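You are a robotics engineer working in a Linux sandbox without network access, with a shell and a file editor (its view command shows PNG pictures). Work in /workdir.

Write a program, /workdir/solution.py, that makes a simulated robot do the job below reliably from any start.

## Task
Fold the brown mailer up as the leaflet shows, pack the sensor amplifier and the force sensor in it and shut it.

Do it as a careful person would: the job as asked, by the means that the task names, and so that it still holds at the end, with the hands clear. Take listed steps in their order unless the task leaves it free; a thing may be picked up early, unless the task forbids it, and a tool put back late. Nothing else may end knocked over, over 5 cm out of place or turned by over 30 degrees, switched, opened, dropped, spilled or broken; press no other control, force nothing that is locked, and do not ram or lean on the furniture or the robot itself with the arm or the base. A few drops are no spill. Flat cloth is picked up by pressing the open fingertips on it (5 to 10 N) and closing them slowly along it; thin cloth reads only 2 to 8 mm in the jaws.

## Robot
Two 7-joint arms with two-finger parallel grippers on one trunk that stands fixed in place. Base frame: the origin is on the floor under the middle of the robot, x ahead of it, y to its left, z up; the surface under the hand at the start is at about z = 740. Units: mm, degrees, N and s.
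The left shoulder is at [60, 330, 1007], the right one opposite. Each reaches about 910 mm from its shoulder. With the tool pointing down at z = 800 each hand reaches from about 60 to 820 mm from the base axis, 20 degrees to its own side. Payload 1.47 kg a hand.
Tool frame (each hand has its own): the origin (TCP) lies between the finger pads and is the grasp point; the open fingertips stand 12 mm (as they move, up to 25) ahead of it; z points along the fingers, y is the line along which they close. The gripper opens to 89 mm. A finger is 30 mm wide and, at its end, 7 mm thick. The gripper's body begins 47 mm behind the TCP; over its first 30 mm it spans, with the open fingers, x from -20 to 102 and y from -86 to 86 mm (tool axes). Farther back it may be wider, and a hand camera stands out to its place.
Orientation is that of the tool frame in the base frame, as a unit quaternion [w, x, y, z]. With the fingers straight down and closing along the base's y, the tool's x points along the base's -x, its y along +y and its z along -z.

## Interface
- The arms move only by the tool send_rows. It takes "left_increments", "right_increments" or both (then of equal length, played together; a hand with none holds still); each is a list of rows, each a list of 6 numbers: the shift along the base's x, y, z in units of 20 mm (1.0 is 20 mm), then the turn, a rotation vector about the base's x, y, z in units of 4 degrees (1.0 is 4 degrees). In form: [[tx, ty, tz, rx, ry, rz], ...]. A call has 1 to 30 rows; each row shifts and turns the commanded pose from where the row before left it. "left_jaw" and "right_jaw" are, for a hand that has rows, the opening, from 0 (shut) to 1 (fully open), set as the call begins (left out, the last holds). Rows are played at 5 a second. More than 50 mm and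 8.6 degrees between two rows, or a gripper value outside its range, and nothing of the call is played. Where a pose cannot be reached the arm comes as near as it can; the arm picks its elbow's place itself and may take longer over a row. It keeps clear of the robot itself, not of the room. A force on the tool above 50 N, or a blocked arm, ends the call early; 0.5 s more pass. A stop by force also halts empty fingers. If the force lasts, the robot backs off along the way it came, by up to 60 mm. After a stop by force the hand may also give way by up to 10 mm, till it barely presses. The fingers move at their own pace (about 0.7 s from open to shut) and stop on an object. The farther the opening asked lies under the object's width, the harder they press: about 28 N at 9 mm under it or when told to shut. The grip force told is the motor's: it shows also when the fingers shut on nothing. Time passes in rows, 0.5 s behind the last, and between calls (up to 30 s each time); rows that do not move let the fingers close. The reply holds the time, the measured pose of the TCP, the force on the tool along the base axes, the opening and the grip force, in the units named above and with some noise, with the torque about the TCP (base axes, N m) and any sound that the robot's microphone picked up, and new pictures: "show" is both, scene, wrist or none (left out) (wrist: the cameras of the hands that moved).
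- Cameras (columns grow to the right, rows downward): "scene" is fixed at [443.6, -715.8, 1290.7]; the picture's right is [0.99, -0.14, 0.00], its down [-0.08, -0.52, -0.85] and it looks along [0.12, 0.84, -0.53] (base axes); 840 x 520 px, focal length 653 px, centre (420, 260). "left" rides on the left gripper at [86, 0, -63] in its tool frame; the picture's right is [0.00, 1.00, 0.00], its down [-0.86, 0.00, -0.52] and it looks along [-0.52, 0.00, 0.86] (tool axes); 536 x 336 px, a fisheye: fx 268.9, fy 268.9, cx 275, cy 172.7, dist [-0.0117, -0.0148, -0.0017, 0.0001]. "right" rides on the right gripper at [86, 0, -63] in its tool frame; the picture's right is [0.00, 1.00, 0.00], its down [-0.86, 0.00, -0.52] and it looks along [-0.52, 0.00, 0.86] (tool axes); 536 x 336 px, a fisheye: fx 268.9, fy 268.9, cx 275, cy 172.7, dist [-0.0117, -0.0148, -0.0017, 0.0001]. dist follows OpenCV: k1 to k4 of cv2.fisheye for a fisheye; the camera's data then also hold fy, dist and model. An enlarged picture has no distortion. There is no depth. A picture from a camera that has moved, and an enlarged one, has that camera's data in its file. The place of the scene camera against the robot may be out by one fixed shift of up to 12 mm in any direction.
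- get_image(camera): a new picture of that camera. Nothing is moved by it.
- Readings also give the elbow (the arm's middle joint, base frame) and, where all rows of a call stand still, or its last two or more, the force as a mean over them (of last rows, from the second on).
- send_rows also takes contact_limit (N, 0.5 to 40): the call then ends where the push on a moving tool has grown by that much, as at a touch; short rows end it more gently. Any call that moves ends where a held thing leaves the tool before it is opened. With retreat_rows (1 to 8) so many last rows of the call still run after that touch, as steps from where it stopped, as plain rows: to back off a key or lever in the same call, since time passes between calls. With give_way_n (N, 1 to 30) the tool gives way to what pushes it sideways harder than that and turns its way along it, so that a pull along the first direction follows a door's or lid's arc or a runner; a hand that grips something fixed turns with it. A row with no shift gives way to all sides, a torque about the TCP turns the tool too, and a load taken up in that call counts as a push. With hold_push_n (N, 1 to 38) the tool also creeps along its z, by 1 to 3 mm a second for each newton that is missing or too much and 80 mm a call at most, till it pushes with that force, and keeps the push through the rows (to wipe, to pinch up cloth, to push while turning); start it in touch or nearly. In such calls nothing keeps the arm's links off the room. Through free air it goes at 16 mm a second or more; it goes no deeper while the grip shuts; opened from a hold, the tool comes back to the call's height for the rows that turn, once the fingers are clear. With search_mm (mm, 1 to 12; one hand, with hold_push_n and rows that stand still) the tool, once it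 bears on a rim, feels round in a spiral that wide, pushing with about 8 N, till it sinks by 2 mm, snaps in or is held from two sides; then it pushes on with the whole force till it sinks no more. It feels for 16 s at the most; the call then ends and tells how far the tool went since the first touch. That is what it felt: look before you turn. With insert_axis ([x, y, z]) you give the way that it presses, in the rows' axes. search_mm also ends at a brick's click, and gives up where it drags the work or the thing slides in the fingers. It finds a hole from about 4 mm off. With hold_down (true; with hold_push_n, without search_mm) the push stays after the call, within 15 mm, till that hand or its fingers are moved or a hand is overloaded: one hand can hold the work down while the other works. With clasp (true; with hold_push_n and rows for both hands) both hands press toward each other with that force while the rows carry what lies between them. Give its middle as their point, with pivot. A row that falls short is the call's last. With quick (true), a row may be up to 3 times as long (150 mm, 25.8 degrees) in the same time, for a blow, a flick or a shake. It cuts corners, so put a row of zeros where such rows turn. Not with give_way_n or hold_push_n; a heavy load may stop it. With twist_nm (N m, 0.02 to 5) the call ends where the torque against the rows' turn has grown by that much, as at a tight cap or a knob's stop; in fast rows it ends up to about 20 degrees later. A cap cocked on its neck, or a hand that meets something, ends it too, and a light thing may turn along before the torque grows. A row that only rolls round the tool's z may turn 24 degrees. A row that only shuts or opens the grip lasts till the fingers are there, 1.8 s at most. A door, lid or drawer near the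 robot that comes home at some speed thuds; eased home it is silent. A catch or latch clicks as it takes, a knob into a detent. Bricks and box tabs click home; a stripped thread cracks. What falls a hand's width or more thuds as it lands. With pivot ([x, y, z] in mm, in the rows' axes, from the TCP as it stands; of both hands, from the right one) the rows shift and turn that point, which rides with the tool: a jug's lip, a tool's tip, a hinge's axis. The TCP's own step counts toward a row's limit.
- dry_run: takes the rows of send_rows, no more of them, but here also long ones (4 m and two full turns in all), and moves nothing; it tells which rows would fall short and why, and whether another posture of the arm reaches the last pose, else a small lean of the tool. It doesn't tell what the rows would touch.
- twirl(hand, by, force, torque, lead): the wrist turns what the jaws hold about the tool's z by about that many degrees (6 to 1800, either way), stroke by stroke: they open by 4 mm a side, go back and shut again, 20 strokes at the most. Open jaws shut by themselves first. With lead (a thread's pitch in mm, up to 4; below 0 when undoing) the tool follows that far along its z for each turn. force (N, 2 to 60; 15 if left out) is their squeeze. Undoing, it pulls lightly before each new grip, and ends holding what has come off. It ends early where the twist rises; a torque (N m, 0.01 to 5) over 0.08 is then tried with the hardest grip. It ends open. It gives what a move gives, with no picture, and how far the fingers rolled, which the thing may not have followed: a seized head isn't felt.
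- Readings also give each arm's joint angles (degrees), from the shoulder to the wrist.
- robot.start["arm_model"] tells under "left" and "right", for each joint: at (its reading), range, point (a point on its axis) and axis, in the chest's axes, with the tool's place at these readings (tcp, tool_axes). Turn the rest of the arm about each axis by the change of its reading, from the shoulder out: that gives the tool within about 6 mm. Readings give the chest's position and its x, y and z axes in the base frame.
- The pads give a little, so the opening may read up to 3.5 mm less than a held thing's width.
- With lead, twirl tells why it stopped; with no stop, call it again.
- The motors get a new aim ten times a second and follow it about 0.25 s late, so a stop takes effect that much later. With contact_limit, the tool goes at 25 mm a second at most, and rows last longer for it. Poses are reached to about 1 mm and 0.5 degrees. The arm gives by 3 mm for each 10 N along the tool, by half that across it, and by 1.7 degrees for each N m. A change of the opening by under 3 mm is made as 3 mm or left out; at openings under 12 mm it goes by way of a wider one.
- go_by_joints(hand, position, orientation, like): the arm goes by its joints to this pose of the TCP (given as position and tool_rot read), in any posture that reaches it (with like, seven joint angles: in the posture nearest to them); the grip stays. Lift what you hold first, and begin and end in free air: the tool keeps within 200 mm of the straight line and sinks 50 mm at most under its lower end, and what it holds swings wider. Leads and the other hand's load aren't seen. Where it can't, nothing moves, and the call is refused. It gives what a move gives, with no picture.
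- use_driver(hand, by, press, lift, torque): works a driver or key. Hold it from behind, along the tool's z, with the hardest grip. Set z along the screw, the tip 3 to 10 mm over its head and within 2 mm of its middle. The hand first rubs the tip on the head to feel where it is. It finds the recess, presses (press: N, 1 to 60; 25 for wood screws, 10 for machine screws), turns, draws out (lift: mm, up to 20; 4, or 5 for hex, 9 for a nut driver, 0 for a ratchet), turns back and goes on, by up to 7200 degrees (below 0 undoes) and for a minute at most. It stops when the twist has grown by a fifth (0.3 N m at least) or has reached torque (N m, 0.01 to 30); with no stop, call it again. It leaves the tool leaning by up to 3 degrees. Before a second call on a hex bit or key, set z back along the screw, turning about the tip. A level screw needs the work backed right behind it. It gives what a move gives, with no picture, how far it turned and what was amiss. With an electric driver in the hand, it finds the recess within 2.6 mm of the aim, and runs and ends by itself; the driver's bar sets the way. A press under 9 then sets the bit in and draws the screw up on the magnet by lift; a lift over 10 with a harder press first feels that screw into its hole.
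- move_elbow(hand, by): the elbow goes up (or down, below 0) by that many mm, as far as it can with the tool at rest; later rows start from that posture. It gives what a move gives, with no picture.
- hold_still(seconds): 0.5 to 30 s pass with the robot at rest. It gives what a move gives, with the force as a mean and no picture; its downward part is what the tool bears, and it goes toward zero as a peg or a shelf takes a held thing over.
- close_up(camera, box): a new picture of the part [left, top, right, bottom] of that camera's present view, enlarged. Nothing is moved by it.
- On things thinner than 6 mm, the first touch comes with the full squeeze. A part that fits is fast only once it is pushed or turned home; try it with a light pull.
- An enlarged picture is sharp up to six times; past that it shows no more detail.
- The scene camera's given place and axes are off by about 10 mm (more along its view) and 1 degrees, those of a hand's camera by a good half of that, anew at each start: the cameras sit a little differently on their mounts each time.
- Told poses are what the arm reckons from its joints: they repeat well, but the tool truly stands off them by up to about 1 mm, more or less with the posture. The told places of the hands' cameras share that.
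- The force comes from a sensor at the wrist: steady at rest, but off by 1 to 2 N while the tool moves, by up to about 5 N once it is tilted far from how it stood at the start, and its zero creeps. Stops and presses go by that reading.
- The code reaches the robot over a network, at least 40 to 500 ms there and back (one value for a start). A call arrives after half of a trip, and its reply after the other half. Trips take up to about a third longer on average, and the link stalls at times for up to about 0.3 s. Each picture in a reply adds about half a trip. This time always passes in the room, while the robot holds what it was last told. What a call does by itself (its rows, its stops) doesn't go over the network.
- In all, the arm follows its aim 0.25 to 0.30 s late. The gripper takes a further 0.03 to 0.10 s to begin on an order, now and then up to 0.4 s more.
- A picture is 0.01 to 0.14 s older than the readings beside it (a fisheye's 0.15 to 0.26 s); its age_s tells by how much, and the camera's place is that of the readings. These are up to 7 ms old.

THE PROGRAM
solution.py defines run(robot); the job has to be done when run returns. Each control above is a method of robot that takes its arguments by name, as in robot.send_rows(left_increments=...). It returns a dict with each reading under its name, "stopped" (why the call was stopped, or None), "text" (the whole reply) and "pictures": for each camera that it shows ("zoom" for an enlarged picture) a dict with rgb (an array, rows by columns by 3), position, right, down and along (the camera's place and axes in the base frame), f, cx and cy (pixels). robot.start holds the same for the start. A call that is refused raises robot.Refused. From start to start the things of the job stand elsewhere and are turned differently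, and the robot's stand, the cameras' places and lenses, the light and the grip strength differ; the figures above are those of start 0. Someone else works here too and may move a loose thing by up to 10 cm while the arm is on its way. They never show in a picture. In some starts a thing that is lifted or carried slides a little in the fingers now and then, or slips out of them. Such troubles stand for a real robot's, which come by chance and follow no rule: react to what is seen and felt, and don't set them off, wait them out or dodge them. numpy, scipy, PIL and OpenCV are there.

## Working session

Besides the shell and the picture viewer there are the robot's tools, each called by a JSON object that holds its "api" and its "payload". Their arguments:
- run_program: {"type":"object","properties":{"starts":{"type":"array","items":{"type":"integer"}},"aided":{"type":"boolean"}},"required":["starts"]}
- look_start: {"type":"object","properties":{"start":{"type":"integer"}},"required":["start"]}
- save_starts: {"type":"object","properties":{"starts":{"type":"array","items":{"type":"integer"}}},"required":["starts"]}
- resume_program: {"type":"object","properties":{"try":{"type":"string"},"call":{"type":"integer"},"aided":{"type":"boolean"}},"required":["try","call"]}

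Start 0 reads:
clock: 0.0
left_position: [428.4, 174.4, 1029.7]
left_tool_rot: [0.001, 0.0, 1.0, 0.0]
left_ft_force: [0.0, 0.0, 0.0]
left_ft_torque: [0.0, 0.0, 0.0]
left_gripper_width: 88.8
left_grasp_force: 0.1
left_joint angles: [39.3, -15.8, -14.5, 122.4, -4.1, 72.9, -153.5]
left_elbow: [44.1, 360.2, 1303.0]
right_position: [399.6, -234.5, 1081.4]
right_tool_rot: [0.002, 0.001, 1.0, 0.0]
right_ft_force: [0.0, 0.0, 0.0]
right_ft_torque: [0.0, 0.0, 0.0]
right_gripper_width: 88.8
right_grasp_force: 0.1
right_joint angles: [77.1, -38.2, -43.1, 120.5, -25.1, 89.3, -138.8]
right_elbow: [62.1, -484.9, 1261.0]
chest position: [0.1, 0.0, 1007.1]
chest axes: [[1.0, 0.0004, 0.0], [-0.0004, 1.0, 0.0], [0.0, 0.0, 1.0]]
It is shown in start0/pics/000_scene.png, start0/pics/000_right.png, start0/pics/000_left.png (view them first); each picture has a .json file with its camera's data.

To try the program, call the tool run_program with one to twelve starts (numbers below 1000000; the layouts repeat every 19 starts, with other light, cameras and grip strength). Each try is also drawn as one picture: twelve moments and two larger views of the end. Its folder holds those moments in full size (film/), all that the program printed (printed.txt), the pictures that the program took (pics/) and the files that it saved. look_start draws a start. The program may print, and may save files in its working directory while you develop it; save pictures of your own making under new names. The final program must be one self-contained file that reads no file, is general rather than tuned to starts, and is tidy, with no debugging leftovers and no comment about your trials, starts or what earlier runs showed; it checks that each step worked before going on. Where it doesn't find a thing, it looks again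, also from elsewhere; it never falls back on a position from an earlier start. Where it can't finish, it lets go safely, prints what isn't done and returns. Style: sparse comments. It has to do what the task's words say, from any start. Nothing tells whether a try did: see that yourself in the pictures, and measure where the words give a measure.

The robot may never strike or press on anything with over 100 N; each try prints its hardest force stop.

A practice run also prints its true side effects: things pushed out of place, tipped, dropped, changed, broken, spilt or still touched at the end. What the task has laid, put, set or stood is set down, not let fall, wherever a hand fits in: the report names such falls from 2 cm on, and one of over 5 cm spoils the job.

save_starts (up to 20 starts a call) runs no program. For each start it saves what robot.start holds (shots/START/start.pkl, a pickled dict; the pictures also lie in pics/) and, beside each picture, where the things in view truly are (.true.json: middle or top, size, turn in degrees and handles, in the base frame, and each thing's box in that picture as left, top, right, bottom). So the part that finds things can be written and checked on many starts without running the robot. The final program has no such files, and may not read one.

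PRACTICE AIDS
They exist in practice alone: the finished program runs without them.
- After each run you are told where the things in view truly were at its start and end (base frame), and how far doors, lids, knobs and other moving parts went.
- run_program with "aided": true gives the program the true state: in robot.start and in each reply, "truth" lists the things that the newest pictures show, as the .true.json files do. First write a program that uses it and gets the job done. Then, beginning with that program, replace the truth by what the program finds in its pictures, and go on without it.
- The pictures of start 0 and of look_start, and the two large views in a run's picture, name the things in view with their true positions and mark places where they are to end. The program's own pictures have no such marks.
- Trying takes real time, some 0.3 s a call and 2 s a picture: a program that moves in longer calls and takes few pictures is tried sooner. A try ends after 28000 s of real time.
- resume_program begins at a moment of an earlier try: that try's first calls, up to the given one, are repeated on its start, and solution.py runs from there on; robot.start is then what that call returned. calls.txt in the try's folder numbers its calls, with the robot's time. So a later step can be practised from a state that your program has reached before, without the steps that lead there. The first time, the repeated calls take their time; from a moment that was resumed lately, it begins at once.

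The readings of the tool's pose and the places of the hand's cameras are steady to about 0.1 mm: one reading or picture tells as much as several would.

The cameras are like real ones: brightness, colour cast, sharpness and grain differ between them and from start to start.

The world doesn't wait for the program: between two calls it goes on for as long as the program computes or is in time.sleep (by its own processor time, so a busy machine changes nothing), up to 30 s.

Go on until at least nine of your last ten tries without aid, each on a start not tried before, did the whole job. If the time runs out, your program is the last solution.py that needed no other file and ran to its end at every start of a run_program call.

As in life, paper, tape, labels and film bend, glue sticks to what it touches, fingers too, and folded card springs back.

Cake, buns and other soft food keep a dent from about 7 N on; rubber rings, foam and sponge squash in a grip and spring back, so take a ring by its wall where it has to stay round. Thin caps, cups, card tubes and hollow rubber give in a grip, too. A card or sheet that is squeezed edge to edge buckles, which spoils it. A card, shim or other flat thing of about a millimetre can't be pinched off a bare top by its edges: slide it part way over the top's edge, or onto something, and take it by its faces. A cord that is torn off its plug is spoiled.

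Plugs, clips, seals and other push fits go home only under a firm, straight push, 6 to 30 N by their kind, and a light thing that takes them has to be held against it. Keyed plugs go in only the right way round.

```bash
cd /workdir; ls -laR . | head -50; for f in start0/pics/*.json; do echo $f; cat $f; echo; done; nproc; free -g; python3 -c "import cv2, scipy, numpy; print(cv2.__version__, scipy.__version__, numpy.__version__)"
```

```text
.:
total 16
drwxr-xr-x  4 agent agent 4096 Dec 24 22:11 .
drwxr-xr-x 22 root  root  4096 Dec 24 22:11 ..
drwxr-xr-x  2 agent agent 4096 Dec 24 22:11 pics
drwxr-xr-x  3 agent agent 4096 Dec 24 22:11 start0

./pics:
total 8
drwxr-xr-x 2 agent agent 4096 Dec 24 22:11 .
drwxr-xr-x 4 agent agent 4096 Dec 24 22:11 ..

./start0:
total 12
drwxr-xr-x 3 agent agent 4096 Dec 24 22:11 .
drwxr-xr-x 4 agent agent 4096 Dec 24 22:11 ..
drwxr-xr-x 2 agent agent 4096 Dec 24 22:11 pics

./start0/pics:
total 1236
drwxr-xr-x 2 agent agent   4096 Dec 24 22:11 .
drwxr-xr-x 3 agent agent   4096 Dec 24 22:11 ..
-rw-r--r-- 1 agent agent    270 Jan  1  1970 000_left.json
-rw-r--r-- 1 agent agent 242976 Jan  1  1970 000_left.png
-rw-r--r-- 1 agent agent    273 Jan  1  1970 000_right.json
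-rw-r--r-- 1 agent agent 288943 Jan  1  1970 000_right.png
-rw-r--r-- 1 agent agent    194 Jan  1  1970 000_scene.json
-rw-r--r-- 1 agent agent 707861 Jan  1  1970 000_scene.png
start0/pics/000_left.json
{"position": [343.1, 173.3, 1093.0], "right": [0.0005, 1.0, -0.0011], "down": [0.8555, 0.0002, 0.518], "along": [0.518, -0.0011, -0.8555], "f": 268.9, "cx": 275.0, "cy": 172.7, "fy": 268.9, "dist": [-0.0117, -0.0148, -0.0017, 0.0001], "model": "fisheye", "age_s": 0.193}
start0/pics/000_right.json
{"position": [312.5, -234.2, 1145.0], "right": [0.0018, 1.0, 0.0003], "down": [0.8544, -0.0018, 0.5195], "along": [0.5195, -0.0007, -0.8544], "f": 268.9, "cx": 275.0, "cy": 172.7, "fy": 268.9, "dist": [-0.0117, -0.0148, -0.0017, 0.0001], "model": "fisheye", "age_s": 0.177}
start0/pics/000_scene.json
{"position": [443.6, -715.8, 1290.7], "right": [0.9898, -0.1428, 0.0], "down": [-0.0757, -0.5246, -0.848], "along": [0.1211, 0.8393, -0.53], "f": 652.6, "cx": 420.0, "cy": 260.0, "age_s": 0.134}
2
               total        used        free      shared  buff/cache   available
Mem:               3           0           3           0           0           3
Swap:              0           0           0
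4.12.0 1.16.1 2.3.5
```

View /workdir/start0/pics/000_scene.png

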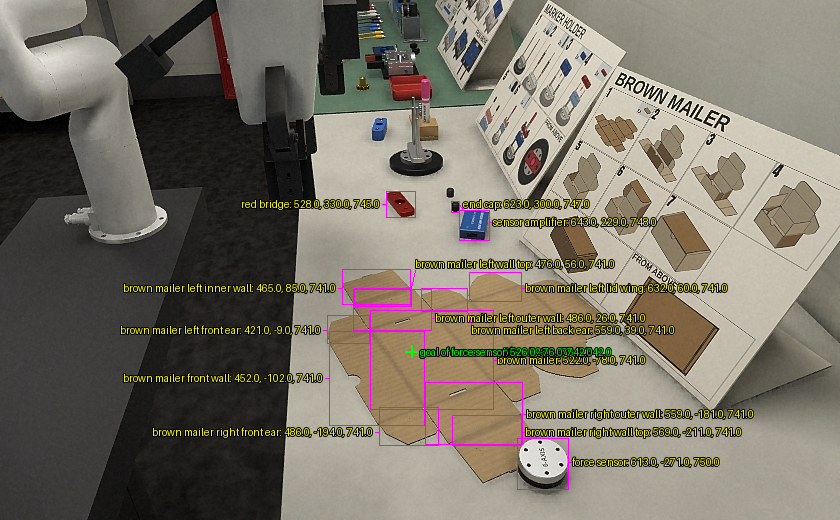

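View /workdir/start0/pics/000_right.png

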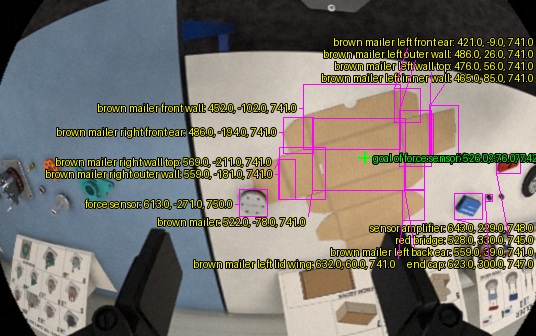

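View /workdir/start0/pics/000_left.png

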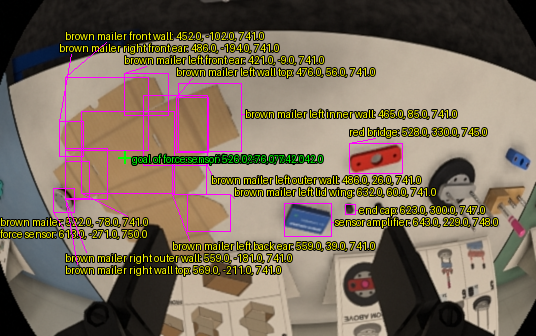

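{"api": "save_starts", "payload": {"starts": [0,1,2,3,4,5,6,7,8,9,10,11,12,13,14,15,16,17,18]}}

```text
shots/0: start.pkl, pics/000_scene.true.json, pics/000_right.true.json, pics/000_left.true.json
shots/1: start.pkl, pics/000_scene.true.json, pics/000_right.true.json, pics/000_left.true.json
shots/2: start.pkl, pics/000_scene.true.json, pics/000_right.true.json, pics/000_left.true.json
shots/3: start.pkl, pics/000_scene.true.json, pics/000_right.true.json, pics/000_left.true.json
shots/4: start.pkl, pics/000_scene.true.json, pics/000_right.true.json, pics/000_left.true.json
shots/5: start.pkl, pics/000_scene.true.json, pics/000_right.true.json, pics/000_left.true.json
shots/6: start.pkl, pics/000_scene.true.json, pics/000_right.true.json, pics/000_left.true.json
shots/7: start.pkl, pics/000_scene.true.json, pics/000_right.true.json, pics/000_left.true.json
shots/8: start.pkl, pics/000_scene.true.json, pics/000_right.true.json, pics/000_left.true.json
shots/9: start.pkl, pics/000_scene.true.json, pics/000_right.true.json, pics/000_left.true.json
shots/10: start.pkl, pics/000_scene.true.json, pics/000_right.true.json, pics/000_left.true.json
shots/11: start.pkl, pics/000_scene.true.json, pics/000_right.true.json, pics/000_left.true.json
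shots/12: start.pkl, pics/000_scene.true.json, pics/000_right.true.json, pics/000_left.true.json
shots/13: start.pkl, pics/000_scene.true.json, pics/000_right.true.json, pics/000_left.true.json
shots/14: start.pkl, pics/000_scene.true.json, pics/000_right.true.json, pics/000_left.true.json
shots/15: start.pkl, pics/000_scene.true.json, pics/000_right.true.json, pics/000_left.true.json
shots/16: start.pkl, pics/000_scene.true.json, pics/000_right.true.json, pics/000_left.true.json
shots/17: start.pkl, pics/000_scene.true.json, pics/000_right.true.json, pics/000_left.true.json
shots/18: start.pkl, pics/000_scene.true.json, pics/000_right.true.json, pics/000_left.true.json
```

```bash
cd /workdir; ls -la shots/0 shots/0/pics; cat shots/0/pics/000_scene.true.json; echo; python3 -c "
import pickle,pprint
s=pickle.load(open('shots/0/start.pkl','rb'))
for k,v in s.items():
    if k=='pictures':
        for c,p in v.items(): print(c,{a:(b if a!='rgb' else b.shape) for a,b in p.items()})
    else: print(k, v)
"
```

```text
shots/0:
total 2352
drwxr-xr-x  3 agent agent    4096 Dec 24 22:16 .
drwxr-xr-x 21 agent agent    4096 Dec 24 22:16 ..
drwxr-xr-x  2 agent agent    4096 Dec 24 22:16 pics
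-rw-r--r--  1 agent agent 2395853 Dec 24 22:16 start.pkl

shots/0/pics:
total 1200
drwxr-xr-x 2 agent agent   4096 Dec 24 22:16 .
drwxr-xr-x 3 agent agent   4096 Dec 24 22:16 ..
-rw-r--r-- 1 agent agent    270 Jan  1  1970 000_left.json
-rw-r--r-- 1 agent agent 216039 Jan  1  1970 000_left.png
-rw-r--r-- 1 agent agent   3332 Jan  1  1970 000_left.true.json
-rw-r--r-- 1 agent agent    273 Jan  1  1970 000_right.json
-rw-r--r-- 1 agent agent 271904 Jan  1  1970 000_right.png
-rw-r--r-- 1 agent agent   3344 Jan  1  1970 000_right.true.json
-rw-r--r-- 1 agent agent    194 Jan  1  1970 000_scene.json
-rw-r--r-- 1 agent agent 702281 Jan  1  1970 000_scene.png
-rw-r--r-- 1 agent agent   3346 Jan  1  1970 000_scene.true.json
{"time_s": 0.0, "things": [{"name": "brown mailer", "centre": [522.0, -78.0, 741.0], "size": [161.0, 92.0, 2.0], "yaw": -71.0, "tilt": 0, "foot_top_z": [740.0, 742.0], "box": [370, 310, 493, 409]}, {"name": "sensor amplifier", "centre": [643.0, 229.0, 748.0], "size": [70.0, 42.0, 17.0], "yaw": -108.0, "tilt": 0, "foot_top_z": [740.0, 757.0], "box": [459, 210, 489, 240]}, {"name": "brown mailer inside", "top": [526.0, -76.0, 742.0], "size": [122.0, 66.0], "yaw": -71.0}, {"name": "force sensor", "centre": [613.0, -271.0, 750.0], "size": [50.0, 50.0, 18.0], "yaw": 84.0, "tilt": 3, "foot_top_z": [740.0, 761.0], "box": [517, 438, 568, 489]}, {"name": "brown mailer left inner wall", "centre": [465.0, 85.0, 741.0], "handles": [[458.0, 104.0, 741.0]], "moves": "turns", "axis": [0.94, 0.33, 0.0], "pivot": [475.0, 58.0, 741.0], "now": -0.0, "shut_open": [90.0, 0.0], "box": [342, 269, 410, 304]}, {"name": "brown mailer left wall top", "centre": [476.0, 56.0, 741.0], "moves": "turns", "axis": [0.94, 0.33, 0.0], "pivot": [476.0, 53.0, 741.0], "now": -0.0, "shut_open": [90.0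, 0.0], "box": [354, 288, 411, 306]}, {"name": "brown mailer left outer wall", "centre": [486.0, 26.0, 741.0], "moves": "turns", "axis": [0.94, 0.33, 0.0], "pivot": [496.0, -1.0, 741.0], "now": -0.0, "shut_open": [90.0, 0.0], "box": [353, 289, 431, 330]}, {"name": "red bridge", "centre": [528.0, 330.0, 745.0], "size": [84.0, 28.0, 10.0], "yaw": -75.0, "tilt": 0, "foot_top_z": [740.0, 750.0], "box": [386, 191, 415, 217]}, {"name": "brown mailer left front ear", "centre": [421.0, -9.0, 741.0], "handles": [[419.0, 5.0, 741.0]], "moves": "turns", "axis": [0.94, 0.33, 0.0], "pivot": [425.0, -29.0, 741.0], "now": -0.0, "shut_open": [90.0, 0.0], "box": [327, 315, 369, 343]}, {"name": "brown mailer left back ear", "centre": [559.0, 39.0, 741.0], "handles": [[551.0, 51.0, 741.0]], "moves": "turns", "axis": [0.94, 0.33, 0.0], "pivot": [568.0, 21.0, 741.0], "now": 0.0, "shut_open": [90.0, 0.0], "box": [421, 288, 467, 311]}, {"name": "brown mailer right front ear", "centre": [486.0, -194.0, 741.0], "handles": [[494.0, -207.0, 741.0]], "moves": "turns", "axis": [-0.94, -0.33, 0.0], "pivot": [477.0, -177.0, 741.0], "now": -0.0, "shut_open": [90.0, 0.0], "box": [379, 407, 438, 445]}, {"name": "end cap", "centre": [623.0, 300.0, 747.0], "size": [14.0, 14.0, 15.0], "yaw": -90.0, "tilt": 0, "foot_top_z": [740.0, 755.0], "box": [451, 201, 459, 212]}, {"name": "brown mailer front wall", "centre": [452.0, -102.0, 741.0], "moves": "turns", "axis": [-0.33, 0.94, 0.0], "pivot": [479.0, -93.0, 741.0], "now": -0.0, "shut_open": [90.0, 0.0], "box": [329, 331, 424, 425]}, {"name": "brown mailer left lid wing", "centre": [632.0, 60.0, 741.0], "handles": [[633.0, 83.0, 741.0]], "moves": "turns", "axis": [0.94, 0.33, 0.0], "pivot": [638.0, 40.0, 741.0], "now": 0.0, "shut_open": [90.0, 0.0], "box": [469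, 272, 521, 301]}, {"name": "brown mailer right outer wall", "centre": [559.0, -181.0, 741.0], "moves": "turns", "axis": [-0.94, -0.33, 0.0], "pivot": [549.0, -154.0, 741.0], "now": -0.0, "shut_open": [90.0, 0.0], "box": [425, 382, 522, 444]}, {"name": "brown mailer right wall top", "centre": [569.0, -211.0, 741.0], "moves": "turns", "axis": [-0.94, -0.33, 0.0], "pivot": [568.0, -209.0, 741.0], "now": -0.0, "shut_open": [90.0, 0.0], "box": [452, 415, 521, 445]}]}
stopped None
text clock: 0.0
left_position: [428.4, 174.4, 1029.7]
left_tool_rot: [0.001, 0.0, 1.0, 0.0]
left_ft_force: [0.0, 0.0, 0.0]
left_ft_torque: [0.0, 0.0, 0.0]
left_gripper_width: 88.8
left_grasp_force: 0.1
left_joint angles: [39.3, -15.8, -14.5, 122.4, -4.1, 72.9, -153.5]
left_elbow: [44.1, 360.2, 1303.0]
right_position: [399.6, -234.5, 1081.4]
right_tool_rot: [0.002, 0.001, 1.0, 0.0]
right_ft_force: [0.0, 0.0, 0.0]
right_ft_torque: [0.0, 0.0, 0.0]
right_gripper_width: 88.8
right_grasp_force: 0.1
right_joint angles: [77.1, -38.2, -43.1, 120.5, -25.1, 89.3, -138.8]
right_elbow: [62.1, -484.9, 1261.0]
chest position: [0.1, 0.0, 1007.1]
chest axes: [[1.0, 0.0004, 0.0], [-0.0004, 1.0, 0.0], [0.0, 0.0, 1.0]]
clock 0.0
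left_position [428.4, 174.4, 1029.7]
left_tool_rot [0.001, 0.0, 1.0, 0.0]
left_ft_force [0.0, 0.0, 0.0]
left_ft_torque [0.0, 0.0, 0.0]
left_gripper_width 88.8
left_grasp_force 0.1
left_joint angles [39.3, -15.8, -14.5, 122.4, -4.1, 72.9, -153.5]
left_elbow [44.1, 360.2, 1303.0]
right_position [399.6, -234.5, 1081.4]
right_tool_rot [0.002, 0.001, 1.0, 0.0]
right_ft_force [0.0, 0.0, 0.0]
right_ft_torque [0.0, 0.0, 0.0]
right_gripper_width 88.8
right_grasp_force 0.1
right_joint angles [77.1, -38.2, -43.1, 120.5, -25.1, 89.3, -138.8]
right_elbow [62.1, -484.9, 1261.0]
chest position [0.1, 0.0, 1007.1]
chest axes [[1.0, 0.0004, 0.0], [-0.0004, 1.0, 0.0], [0.0, 0.0, 1.0]]
scene {'position': array([ 443.6, -715.8, 1290.7]), 'right': array([ 0.9898, -0.1428,  0.    ]), 'down': array([-0.0757, -0.5246, -0.848 ]), 'along': array([ 0.1211,  0.8393, -0.53  ]), 'f': 652.6, 'cx': 420.0, 'cy': 260.0, 'age_s': 0.134, 'rgb': (520, 840, 3)}
right {'position': array([ 312.5, -234.2, 1145. ]), 'right': array([1.8e-03, 1.0e+00, 3.0e-04]), 'down': array([ 0.8544, -0.0018,  0.5195]), 'along': array([ 5.195e-01, -7.000e-04, -8.544e-01]), 'f': 268.9, 'cx': 275.0, 'cy': 172.7, 'fy': 268.9, 'dist': array([-0.0117, -0.0148, -0.0017,  0.0001]), 'model': 'fisheye', 'age_s': 0.177, 'rgb': (336, 536, 3)}
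left {'position': array([ 343.1,  173.3, 1093. ]), 'right': array([ 5.0e-04,  1.0e+00, -1.1e-03]), 'down': array([8.555e-01, 2.000e-04, 5.180e-01]), 'along': array([ 0.518 , -0.0011, -0.8555]), 'f': 268.9, 'cx': 275.0, 'cy': 172.7, 'fy': 268.9, 'dist': array([-0.0117, -0.0148, -0.0017,  0.0001]), 'model': 'fisheye', 'age_s': 0.193, 'rgb': (336, 536, 3)}
arm_model {'left': {'at': [39.28, -15.77, -14.49, 122.38, -4.07, 72.88, -153.52], 'range': [[-175.0, 175.0], [-116.0, 118.0], [-175.0, 175.0], [-3.0, 181.0], [-175.0, 175.0], [-95.0, 178.0], [-175.0, 175.0]], 'point': [[60.0, 330.0, 0.0], [60.0, 330.0, 0.0], [-1.6, 380.4, 282.0], [44.5, 359.6, 295.8], [360.3, 208.3, 269.3], [360.3, 208.3, 269.3], [428.4, 174.3, 172.4]], 'axis': [[0.0, 0.0, -1.0], [0.6332, 0.774, 0.0], [0.2104, -0.1721, -0.9624], [0.4266, 0.9019, -0.068], [-0.8555, 0.4268, 0.2931], [0.4464, 0.8949, -0.0002], [-0.0011, 0.0008, 1.0]], 'slides': [False, False, False, False, False, False, False], 'tcp': [428.6, 174.1, 22.6], 'tool_axes': [[-1.0, 0.0005, -0.0011], [0.0005, 1.0, -0.0008], [0.0011, -0.0008, -1.0]]}, 'right': {'at': [77.13, -38.17, -43.08, 120.47, -25.07, 89.31, -138.83], 'range': [[-175.0, 175.0], [-116.0, 118.0], [-175.0, 175.0], [-3.0, 181.0], [-175.0, 175.0], [-95.0, 178.0], [-175.0, 175.0]], 'point': [[60.0, -330.0, 0.0], [60.0, -330.0, 0.0], [19.7, -506.5, 230.3], [61.3, -485.1, 254.0], [341.6, -284.4, 321.0], [341.6, -284.4, 321.0], [399.2, -234.4, 224.2]], 'axis': [[0.0, 0.0, 1.0], [-0.9749, 0.2228, 0.0], [-0.1377, -0.6025, 0.7862], [-0.5924, 0.6862, 0.4221], [0.754, 0.6568, -0.0096], [-0.6569, 0.754, -0.0018], [0.0031, 0.0002, -1.0]], 'slides': [False, False, False, False, False, False, False], 'tcp': [399.6, -234.4, 74.4], 'tool_axes': [[-1.0, 0.0018, -0.0031], [0.0018, 1.0, 0.0003], [0.0031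, 0.0002, -1.0]]}}
```

View /workdir/shots/0/pics/000_scene.png

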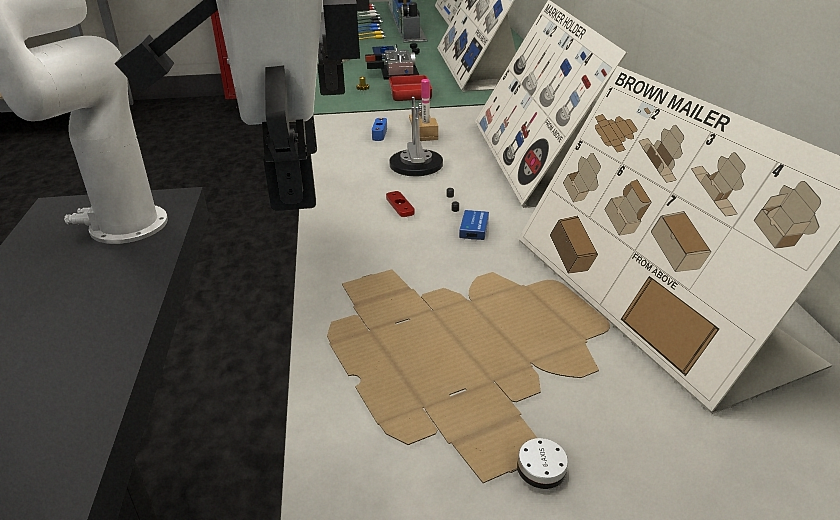

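```bash
cd /workdir; mkdir -p v; cat > mont.py <<'E'
import cv2,sys,numpy as np
def mont(files,cols,out,scale=1.0,labels=None):
    ims=[cv2.imread(f) if isinstance(f,str) else f for f in files]
    ims=[cv2.resize(i,None,fx=scale,fy=scale,interpolation=cv2.INTER_AREA) for i in ims]
    h=max(i.shape[0] for i in ims);w=max(i.shape[1] for i in ims)
    rows=(len(ims)+cols-1)//cols
    M=np.zeros((rows*h,cols*w,3),np.uint8)
    for k,i in enumerate(ims):
        r,c=divmod(k,cols)
        M[r*h:r*h+i.shape[0],c*w:c*w+i.shape[1]]=i
        if labels: cv2.putText(M,str(labels[k]),(c*w+5,r*h+20),0,0.7,(0,255,255),2)
    cv2.imwrite(out,M)
E
python3 -c "
from mont import *
mont([f'shots/{i}/pics/000_scene.png' for i in range(1,10)],3,'v/a.png',0.75,list(range(1,10)))
mont([f'shots/{i}/pics/000_scene.png' for i in range(10,19)],3,'v/b.png',0.75,list(range(10,19)))
"
python3 -c "
import json,pickle
for i in range(19):
    T={}
    for c in ['scene','left','right']:
        for t in json.load(open(f'shots/{i}/pics/000_{c}.true.json'))['things']: T[t['name']]=t
    s=pickle.load(open(f'shots/{i}/start.pkl','rb'))
    print(i,s['left_position'],s['right_position'],s['chest position'],s['pictures']['scene']['position'])
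    for n,t in T.items():
        if 'size' in t: print('    ',n,t.get('centre',t.get('top')),t['size'],t['yaw'],t.get('tilt'))
"
```

```text
0 [428.4, 174.4, 1029.7] [399.6, -234.5, 1081.4] [0.1, 0.0, 1007.1] [ 443.6 -715.8 1290.7]
     brown mailer [522.0, -78.0, 741.0] [161.0, 92.0, 2.0] -71.0 0
     sensor amplifier [643.0, 229.0, 748.0] [70.0, 42.0, 17.0] -108.0 0
     brown mailer inside [526.0, -76.0, 742.0] [122.0, 66.0] -71.0 None
     force sensor [613.0, -271.0, 750.0] [50.0, 50.0, 18.0] 84.0 3
     red bridge [528.0, 330.0, 745.0] [84.0, 28.0, 10.0] -75.0 0
     end cap [623.0, 300.0, 747.0] [14.0, 14.0, 15.0] -90.0 0
1 [445.2, 125.7, 1037.5] [380.0, -263.9, 1073.0] [-0.1, 0.1, 1007.1] [ 293.9 -711.4 1403.9]
     brown mailer [486.0, -100.0, 741.0] [161.0, 92.0, 2.0] -88.0 0
     sensor amplifier [630.0, 66.0, 748.0] [70.0, 42.0, 17.0] -7.0 0
     brown mailer inside [490.0, -100.0, 742.0] [122.0, 66.0] -88.0 None
     force sensor [676.0, -336.0, 749.0] [50.0, 50.0, 18.0] 129.0 0
     red bridge [478.0, 280.0, 745.0] [84.0, 28.0, 10.0] -75.0 0
     end cap [573.0, 305.0, 747.0] [14.0, 14.0, 15.0] -90.0 0
2 [575.4, 265.7, 977.4] [560.0, -257.2, 1006.2] [0.0, -0.0, 1007.0] [ 553.3  676.7 1393.3]
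     brown mailer [588.0, -48.0, 741.0] [161.0, 92.0, 2.0] -128.0 0
     sensor amplifier [712.0, 263.0, 748.0] [70.0, 42.0, 17.0] 139.0 0
     brown mailer inside [592.0, -51.0, 742.0] [122.0, 66.0] -128.0 None
     force sensor [705.0, -188.0, 751.0] [50.0, 50.0, 18.0] 71.0 0
     red bridge [628.0, 430.0, 745.0] [84.0, 28.0, 10.0] -75.0 0
     end cap [723.0, 400.0, 747.0] [14.0, 14.0, 15.0] -90.0 0
3 [487.3, 274.3, 996.9] [443.7, -675.1, 1006.2] [0.0, -0.1, 1007.0] [-100.1 1114.9 1782.4]
     brown mailer [510.0, 39.0, 741.0] [161.0, 92.0, 2.0] -129.0 0
     sensor amplifier [723.0, 140.0, 748.0] [70.0, 42.0, 17.0] -111.0 0
     brown mailer inside [513.0, 37.0, 742.0] [122.0, 66.0] -129.0 None
     force sensor [726.0, -203.0, 749.0] [50.0, 50.0, 18.0] -150.0 0
     red bridge [528.0, 380.0, 745.0] [84.0, 28.0, 10.0] -75.0 0
     lobed disc [543.0, -694.0, 745.0] [53.0, 54.0, 10.0] -70.0 0
     brass cam [532.0, -777.0, 751.0] [15.0, 15.0, 23.0] -117.0 0
     end cap [623.0, 405.0, 747.0] [14.0, 14.0, 15.0] -90.0 0
     output flange [633.0, -700.0, 767.0] [47.0, 46.0, 54.0] -90.0 0
     drive cover [598.0, -579.0, 749.0] [108.0, 100.0, 19.0] -115.0 0
4 [439.2, 145.8, 999.2] [408.1, -218.2, 1063.4] [0.1, 0.1, 1007.1] [ 322.  -633.8 1405.6]
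     brown mailer [490.0, -86.0, 741.0] [161.0, 92.0, 2.0] -130.0 0
     sensor amplifier [556.0, 241.0, 748.0] [70.0, 42.0, 17.0] 156.0 0
     brown mailer inside [493.0, -88.0, 742.0] [122.0, 66.0] -130.0 None
     force sensor [544.0, -281.0, 751.0] [50.0, 50.0, 18.0] 60.0 0
     red bridge [528.0, 380.0, 745.0] [84.0, 28.0, 10.0] -75.0 0
5 [413.2, 208.1, 1056.6] [526.6, -256.9, 989.7] [0.1, -0.1, 1007.0] [ 339.8  618.7 1334.8]
     brown mailer [491.0, 18.0, 741.0] [161.0, 92.0, 2.0] -67.0 0
     sensor amplifier [680.0, 228.0, 748.0] [70.0, 42.0, 17.0] 6.0 0
     brown mailer inside [495.0, 19.0, 742.0] [122.0, 66.0] -67.0 None
     force sensor [592.0, -187.0, 749.0] [50.0, 50.0, 18.0] 70.0 0
6 [425.6, 181.4, 1068.1] [331.7, -623.6, 1010.3] [-0.1, -0.0, 1007.0] [ 175.5  823.8 1603.9]
     brown mailer [475.0, -67.0, 741.0] [161.0, 92.0, 2.0] -110.0 0
     sensor amplifier [566.0, 207.0, 748.0] [70.0, 42.0, 17.0] 20.0 0
     brown mailer inside [479.0, -68.0, 742.0] [122.0, 66.0] -110.0 None
     force sensor [739.0, -210.0, 749.0] [50.0, 50.0, 18.0] -99.0 0
     lobed disc [543.0, -694.0, 745.0] [53.0, 54.0, 10.0] -70.0 0
     brass cam [532.0, -777.0, 751.0] [15.0, 15.0, 23.0] -117.0 0
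     drive cover [598.0, -579.0, 749.0] [108.0, 100.0, 19.0] -115.0 0
     red bridge [528.0, 380.0, 745.0] [84.0, 28.0, 10.0] -75.0 0
     output flange [633.0, -700.0, 767.0] [47.0, 46.0, 54.0] -90.0 0
     cam bearing [603.0, -775.0, 745.0] [23.0, 23.0, 10.0] -90.0 0
7 [501.1, 596.6, 988.6] [404.8, -277.1, 1080.9] [-0.1, -0.2, 1006.9] [ 130.6 -946.4 1563.9]
     brown mailer [449.0, -135.0, 741.0] [161.0, 92.0, 2.0] -122.0 0
     sensor amplifier [647.0, 141.0, 748.0] [70.0, 42.0, 17.0] -178.0 0
     brown mailer inside [452.0, -137.0, 742.0] [122.0, 66.0] -122.0 None
     force sensor [663.0, -288.0, 750.0] [50.0, 50.0, 18.0] -151.0 3
     holder base [528.0, 500.0, 806.0] [108.0, 108.0, 132.0] -90.0 0
     holder leaflet [787.0, 500.0, 873.0] [420.0, 193.0, 265.0] -90.0 0
     end cap [573.0, 355.0, 747.0] [14.0, 14.0, 15.0] -90.0 0
     red bridge [478.0, 330.0, 745.0] [84.0, 28.0, 10.0] -75.0 0
8 [386.3, 59.5, 1077.1] [468.0, -366.0, 1020.0] [0.0, -0.0, 1007.0] [ 216.5  545.4 1292.4]
     brown mailer [438.0, -110.0, 741.0] [161.0, 92.0, 2.0] -69.0 0
     sensor amplifier [503.0, 167.0, 748.0] [70.0, 42.0, 17.0] -162.0 0
     brown mailer inside [441.0, -109.0, 742.0] [122.0, 66.0] -69.0 None
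     force sensor [617.0, -254.0, 749.0] [50.0, 50.0, 18.0] -75.0 0
9 [521.8, 560.3, 983.4] [420.9, -338.5, 1020.4] [-0.2, 0.1, 1006.9] [ 425.1 -698.2 1436.7]
     brown mailer [535.0, -211.0, 741.0] [161.0, 92.0, 2.0] -105.0 0
     sensor amplifier [718.0, 46.0, 748.0] [70.0, 42.0, 17.0] 23.0 0
     brown mailer inside [539.0, -213.0, 742.0] [122.0, 66.0] -105.0 None
     force sensor [734.0, -313.0, 751.0] [50.0, 50.0, 18.0] -38.0 0
     holder base [578.0, 450.0, 806.0] [108.0, 108.0, 132.0] -90.0 0
     end cap [623.0, 305.0, 747.0] [14.0, 14.0, 15.0] -90.0 0
     holder leaflet [837.0, 450.0, 873.0] [420.0, 193.0, 265.0] -90.0 0
     red bridge [528.0, 280.0, 745.0] [84.0, 28.0, 10.0] -75.0 0
10 [427.4, 177.4, 1069.5] [413.2, -208.7, 1081.1] [-0.0, 0.2, 1007.1] [ 456.2 -633.7 1393.7]
     brown mailer [543.0, -39.0, 741.0] [161.0, 92.0, 2.0] -117.0 0
     sensor amplifier [687.0, 157.0, 748.0] [70.0, 42.0, 17.0] 40.0 0
     brown mailer inside [547.0, -40.0, 742.0] [122.0, 66.0] -117.0 None
     force sensor [677.0, -195.0, 751.0] [50.0, 50.0, 18.0] 101.0 0
     red bridge [528.0, 380.0, 745.0] [84.0, 28.0, 10.0] -75.0 0
11 [469.5, 643.9, 993.5] [577.9, -288.6, 983.4] [-0.0, 0.0, 1007.0] [-102.5 -348.7 1392.6]
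     brown mailer [491.0, -58.0, 741.0] [161.0, 92.0, 2.0] -91.0 0
     sensor amplifier [613.0, 186.0, 748.0] [70.0, 42.0, 17.0] 150.0 0
     brown mailer inside [495.0, -58.0, 742.0] [122.0, 66.0] -91.0 None
     force sensor [622.0, -273.0, 749.0] [50.0, 50.0, 18.0] -30.0 0
     holder base [578.0, 550.0, 806.0] [108.0, 108.0, 132.0] -90.0 0
     red bridge [528.0, 380.0, 745.0] [84.0, 28.0, 10.0] -75.0 0
12 [418.3, 197.7, 1013.6] [419.3, -195.7, 1059.0] [-0.1, 0.0, 1007.0] [ 257.9  642.4 1372.3]
     brown mailer [432.0, -19.0, 741.0] [161.0, 92.0, 2.0] -77.0 0
     sensor amplifier [646.0, 254.0, 748.0] [70.0, 42.0, 17.0] 34.0 0
     brown mailer inside [436.0, -18.0, 742.0] [122.0, 66.0] -77.0 None
     force sensor [668.0, -140.0, 749.0] [50.0, 50.0, 18.0] -80.0 0
13 [442.4, 135.5, 1063.2] [421.4, -250.5, 1047.4] [-0.0, -0.1, 1007.2] [ 314.8  812.6 1667.8]
     brown mailer [543.0, -50.0, 741.0] [161.0, 92.0, 2.0] -55.0 0
     sensor amplifier [538.0, 203.0, 748.0] [70.0, 42.0, 17.0] -30.0 0
     brown mailer inside [547.0, -48.0, 742.0] [122.0, 66.0] -55.0 None
     force sensor [700.0, -214.0, 750.0] [50.0, 50.0, 18.0] -178.0 2
14 [409.4, 216.1, 1040.2] [443.7, -675.1, 1020.2] [0.1, -0.1, 1007.1] [ 339.4 -799.  1583.1]
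     brown mailer [519.0, 22.0, 741.0] [161.0, 92.0, 2.0] -115.0 0
     sensor amplifier [659.0, 177.0, 750.0] [70.0, 42.0, 17.0] -135.0 2
     brown mailer inside [522.0, 20.0, 742.0] [122.0, 66.0] -115.0 None
     force sensor [761.0, -186.0, 749.0] [50.0, 50.0, 18.0] 150.0 0
     lobed disc [593.0, -694.0, 745.0] [53.0, 54.0, 10.0] -70.0 0
     brass cam [582.0, -777.0, 751.0] [15.0, 15.0, 23.0] -117.0 0
     drive cover [648.0, -579.0, 749.0] [108.0, 100.0, 19.0] -115.0 0
     output flange [683.0, -700.0, 767.0] [47.0, 46.0, 54.0] -90.0 0
     cam bearing [653.0, -775.0, 745.0] [23.0, 23.0, 10.0] -90.0 0
     red bridge [578.0, 380.0, 745.0] [84.0, 28.0, 10.0] -75.0 0
     drive housing [623.0, -900.0, 783.0] [124.0, 124.0, 87.0] -90.0 0
15 [403.7, 226.5, 1082.1] [451.8, -97.7, 1053.7] [-0.2, -0.0, 1007.0] [ 363.9  601.3 1414.7]
     brown mailer [475.0, 71.0, 741.0] [161.0, 92.0, 2.0] -112.0 0
     sensor amplifier [699.0, 256.0, 748.0] [70.0, 42.0, 17.0] -108.0 0
     brown mailer inside [479.0, 69.0, 742.0] [122.0, 66.0] -112.0 None
     force sensor [594.0, -208.0, 749.0] [50.0, 50.0, 18.0] -155.0 0
16 [441.0, 141.1, 987.2] [395.2, -240.2, 1056.4] [0.1, 0.1, 1007.0] [ 226.8  736.6 1755.3]
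     brown mailer [488.0, -111.0, 741.0] [161.0, 92.0, 2.0] -111.0 0
     sensor amplifier [635.0, 189.0, 748.0] [70.0, 42.0, 17.0] -123.0 0
     brown mailer inside [492.0, -112.0, 742.0] [122.0, 66.0] -111.0 None
     force sensor [664.0, -219.0, 751.0] [50.0, 50.0, 18.0] -12.0 0
     red bridge [528.0, 380.0, 745.0] [84.0, 28.0, 10.0] -75.0 0
17 [312.6, 640.6, 1033.2] [456.5, -79.0, 1008.5] [-0.1, -0.1, 1007.1] [ 385.7  815.5 1601.2]
     brown mailer [517.0, 63.0, 741.0] [161.0, 92.0, 2.0] -96.0 0
     sensor amplifier [739.0, 337.0, 748.0] [70.0, 42.0, 17.0] -39.0 0
     brown mailer inside [521.0, 63.0, 742.0] [122.0, 66.0] -96.0 None
     force sensor [666.0, -116.0, 749.0] [50.0, 50.0, 18.0] 62.0 0
18 [452.4, 98.5, 1022.6] [445.5, -327.3, 1013.7] [-0.1, 0.2, 1006.9] [ 229.8 -735.9 1285.9]
     brown mailer [481.0, -159.0, 741.0] [161.0, 92.0, 2.0] -55.0 0
     sensor amplifier [522.0, 115.0, 748.0] [70.0, 42.0, 17.0] 167.0 0
     brown mailer inside [485.0, -157.0, 742.0] [122.0, 66.0] -55.0 None
     force sensor [650.0, -327.0, 749.0] [50.0, 50.0, 18.0] 60.0 0
     red bridge [478.0, 280.0, 745.0] [84.0, 28.0, 10.0] -75.0 0
     end cap [573.0, 250.0, 747.0] [14.0, 14.0, 15.0] -90.0 0
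```

View /workdir/v/a.png

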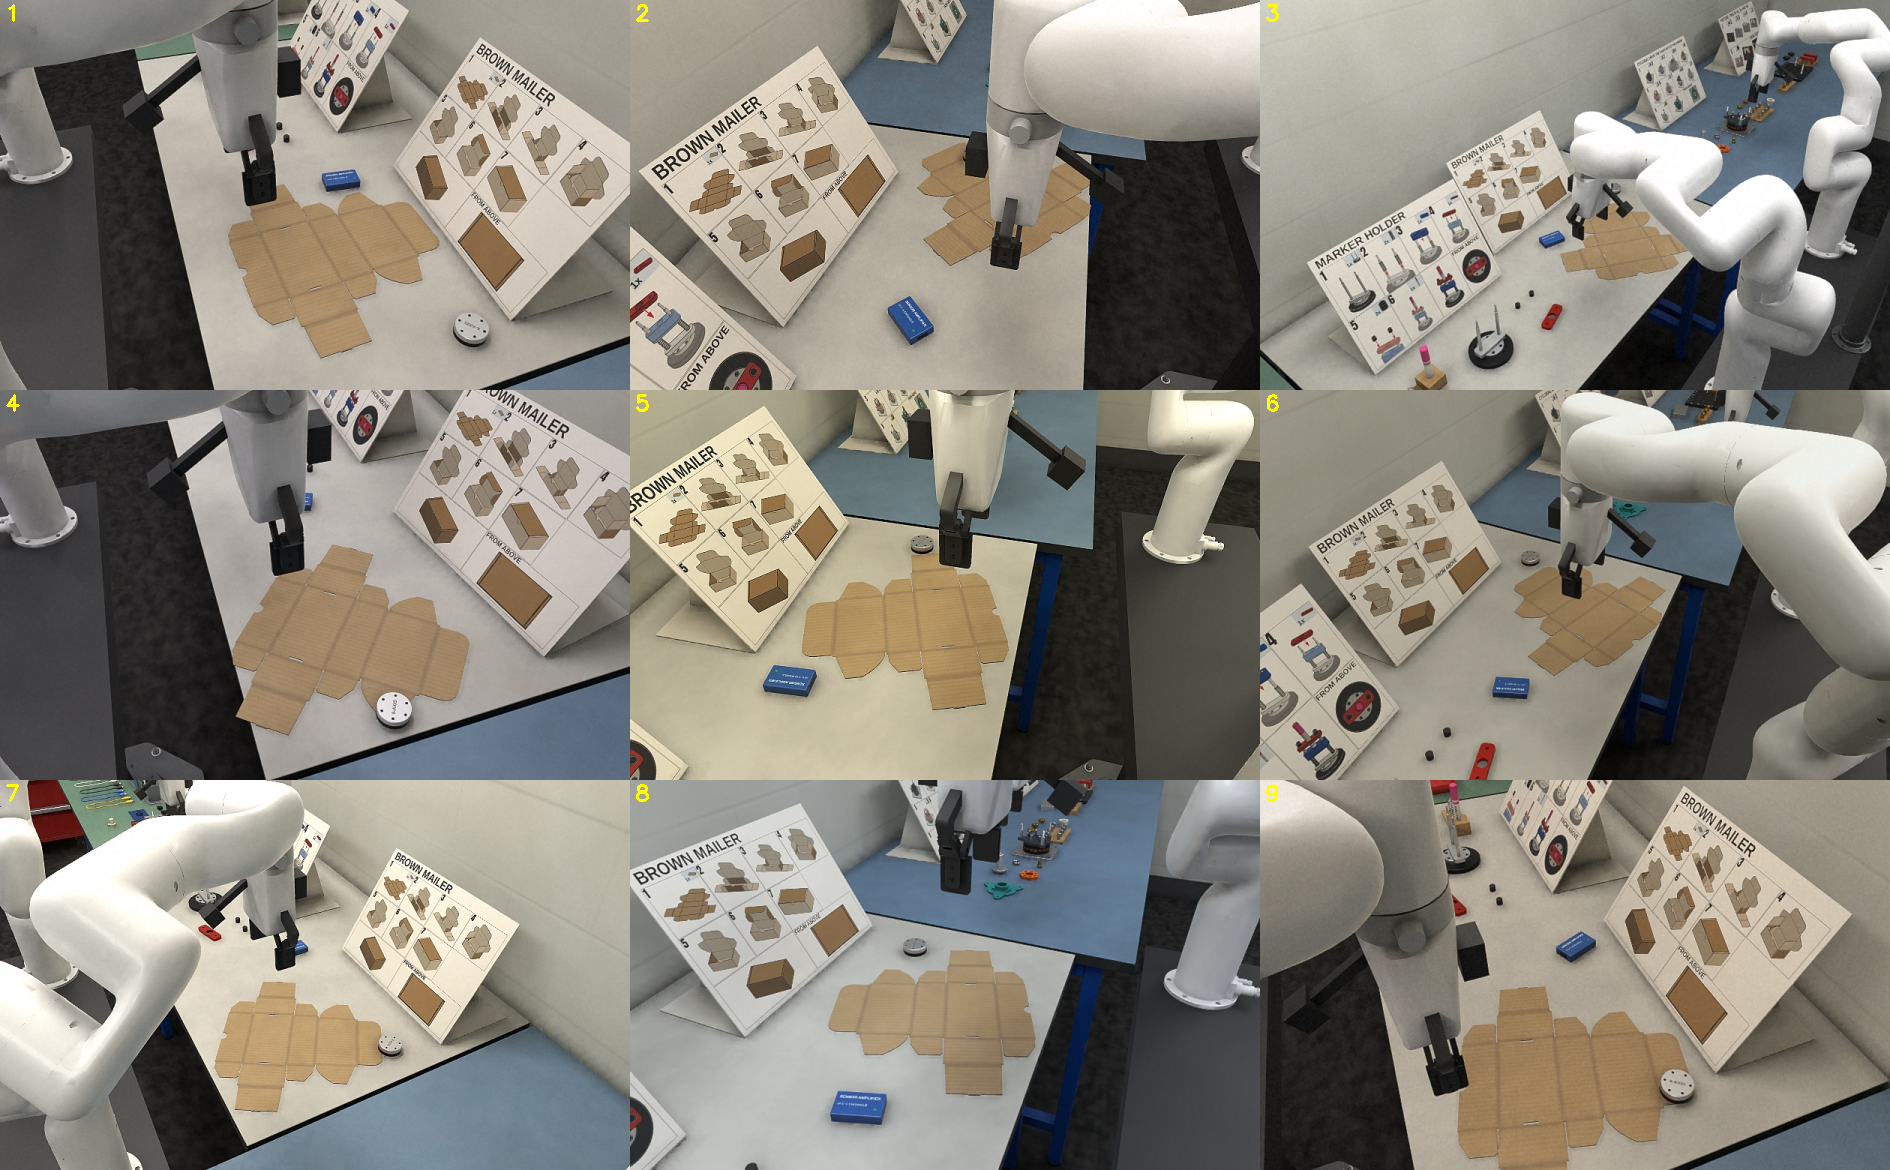

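View /workdir/v/b.png

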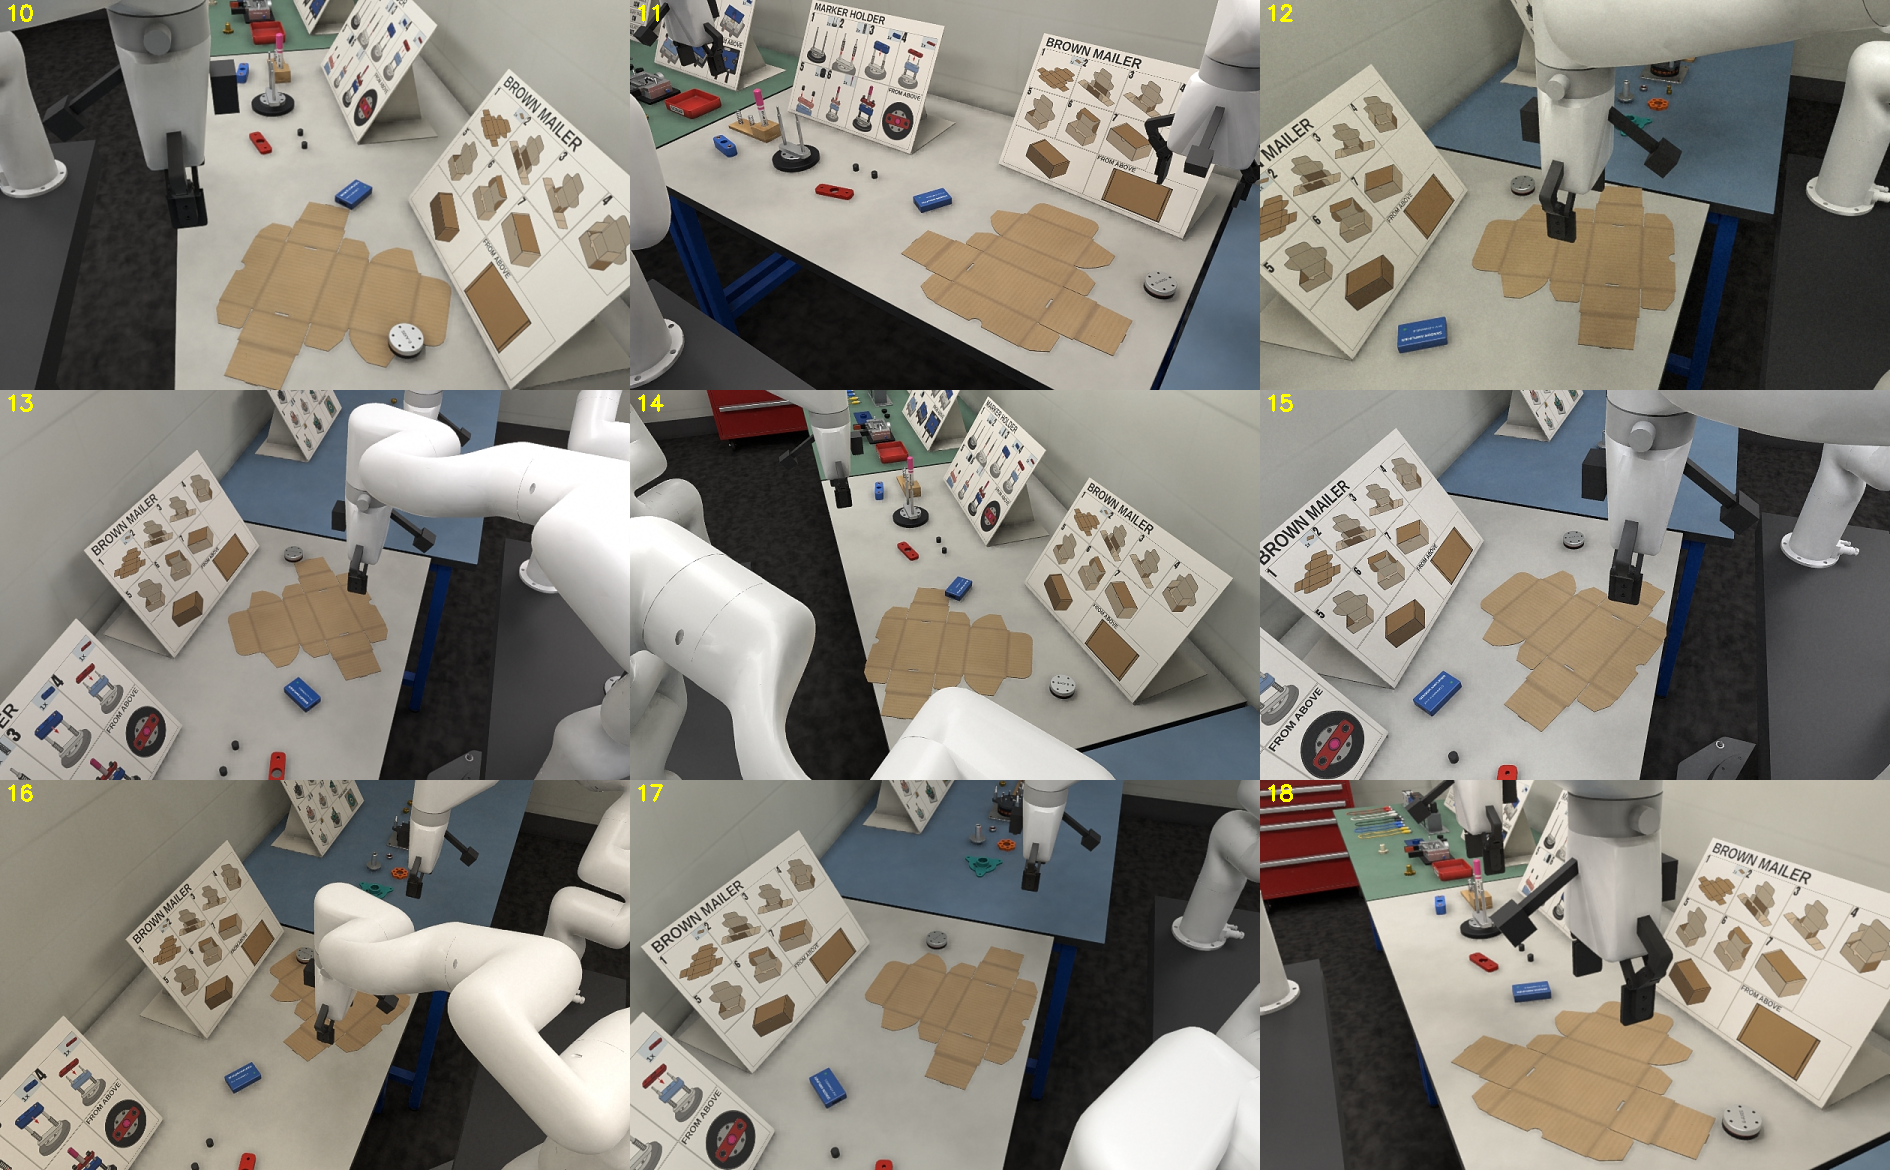

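```bash
cd /workdir; cat > solution.py <<'E'
import json
def run(robot):
    print(json.dumps(robot.start.get('truth'),indent=0)[:200])
    for box in ([390*4/3+20,40,840,330],[545,50,690,150],[680,55,830,160],[535,115,680,215],[660,130,810,240],[520,165,700,280],[350,260,680,480]):
        r=robot.close_up(camera='scene',box=[int(b) for b in box])
        print(r['text'], r['pictures']['zoom']['rgb'].shape)
E
```

```text
(no output)
```

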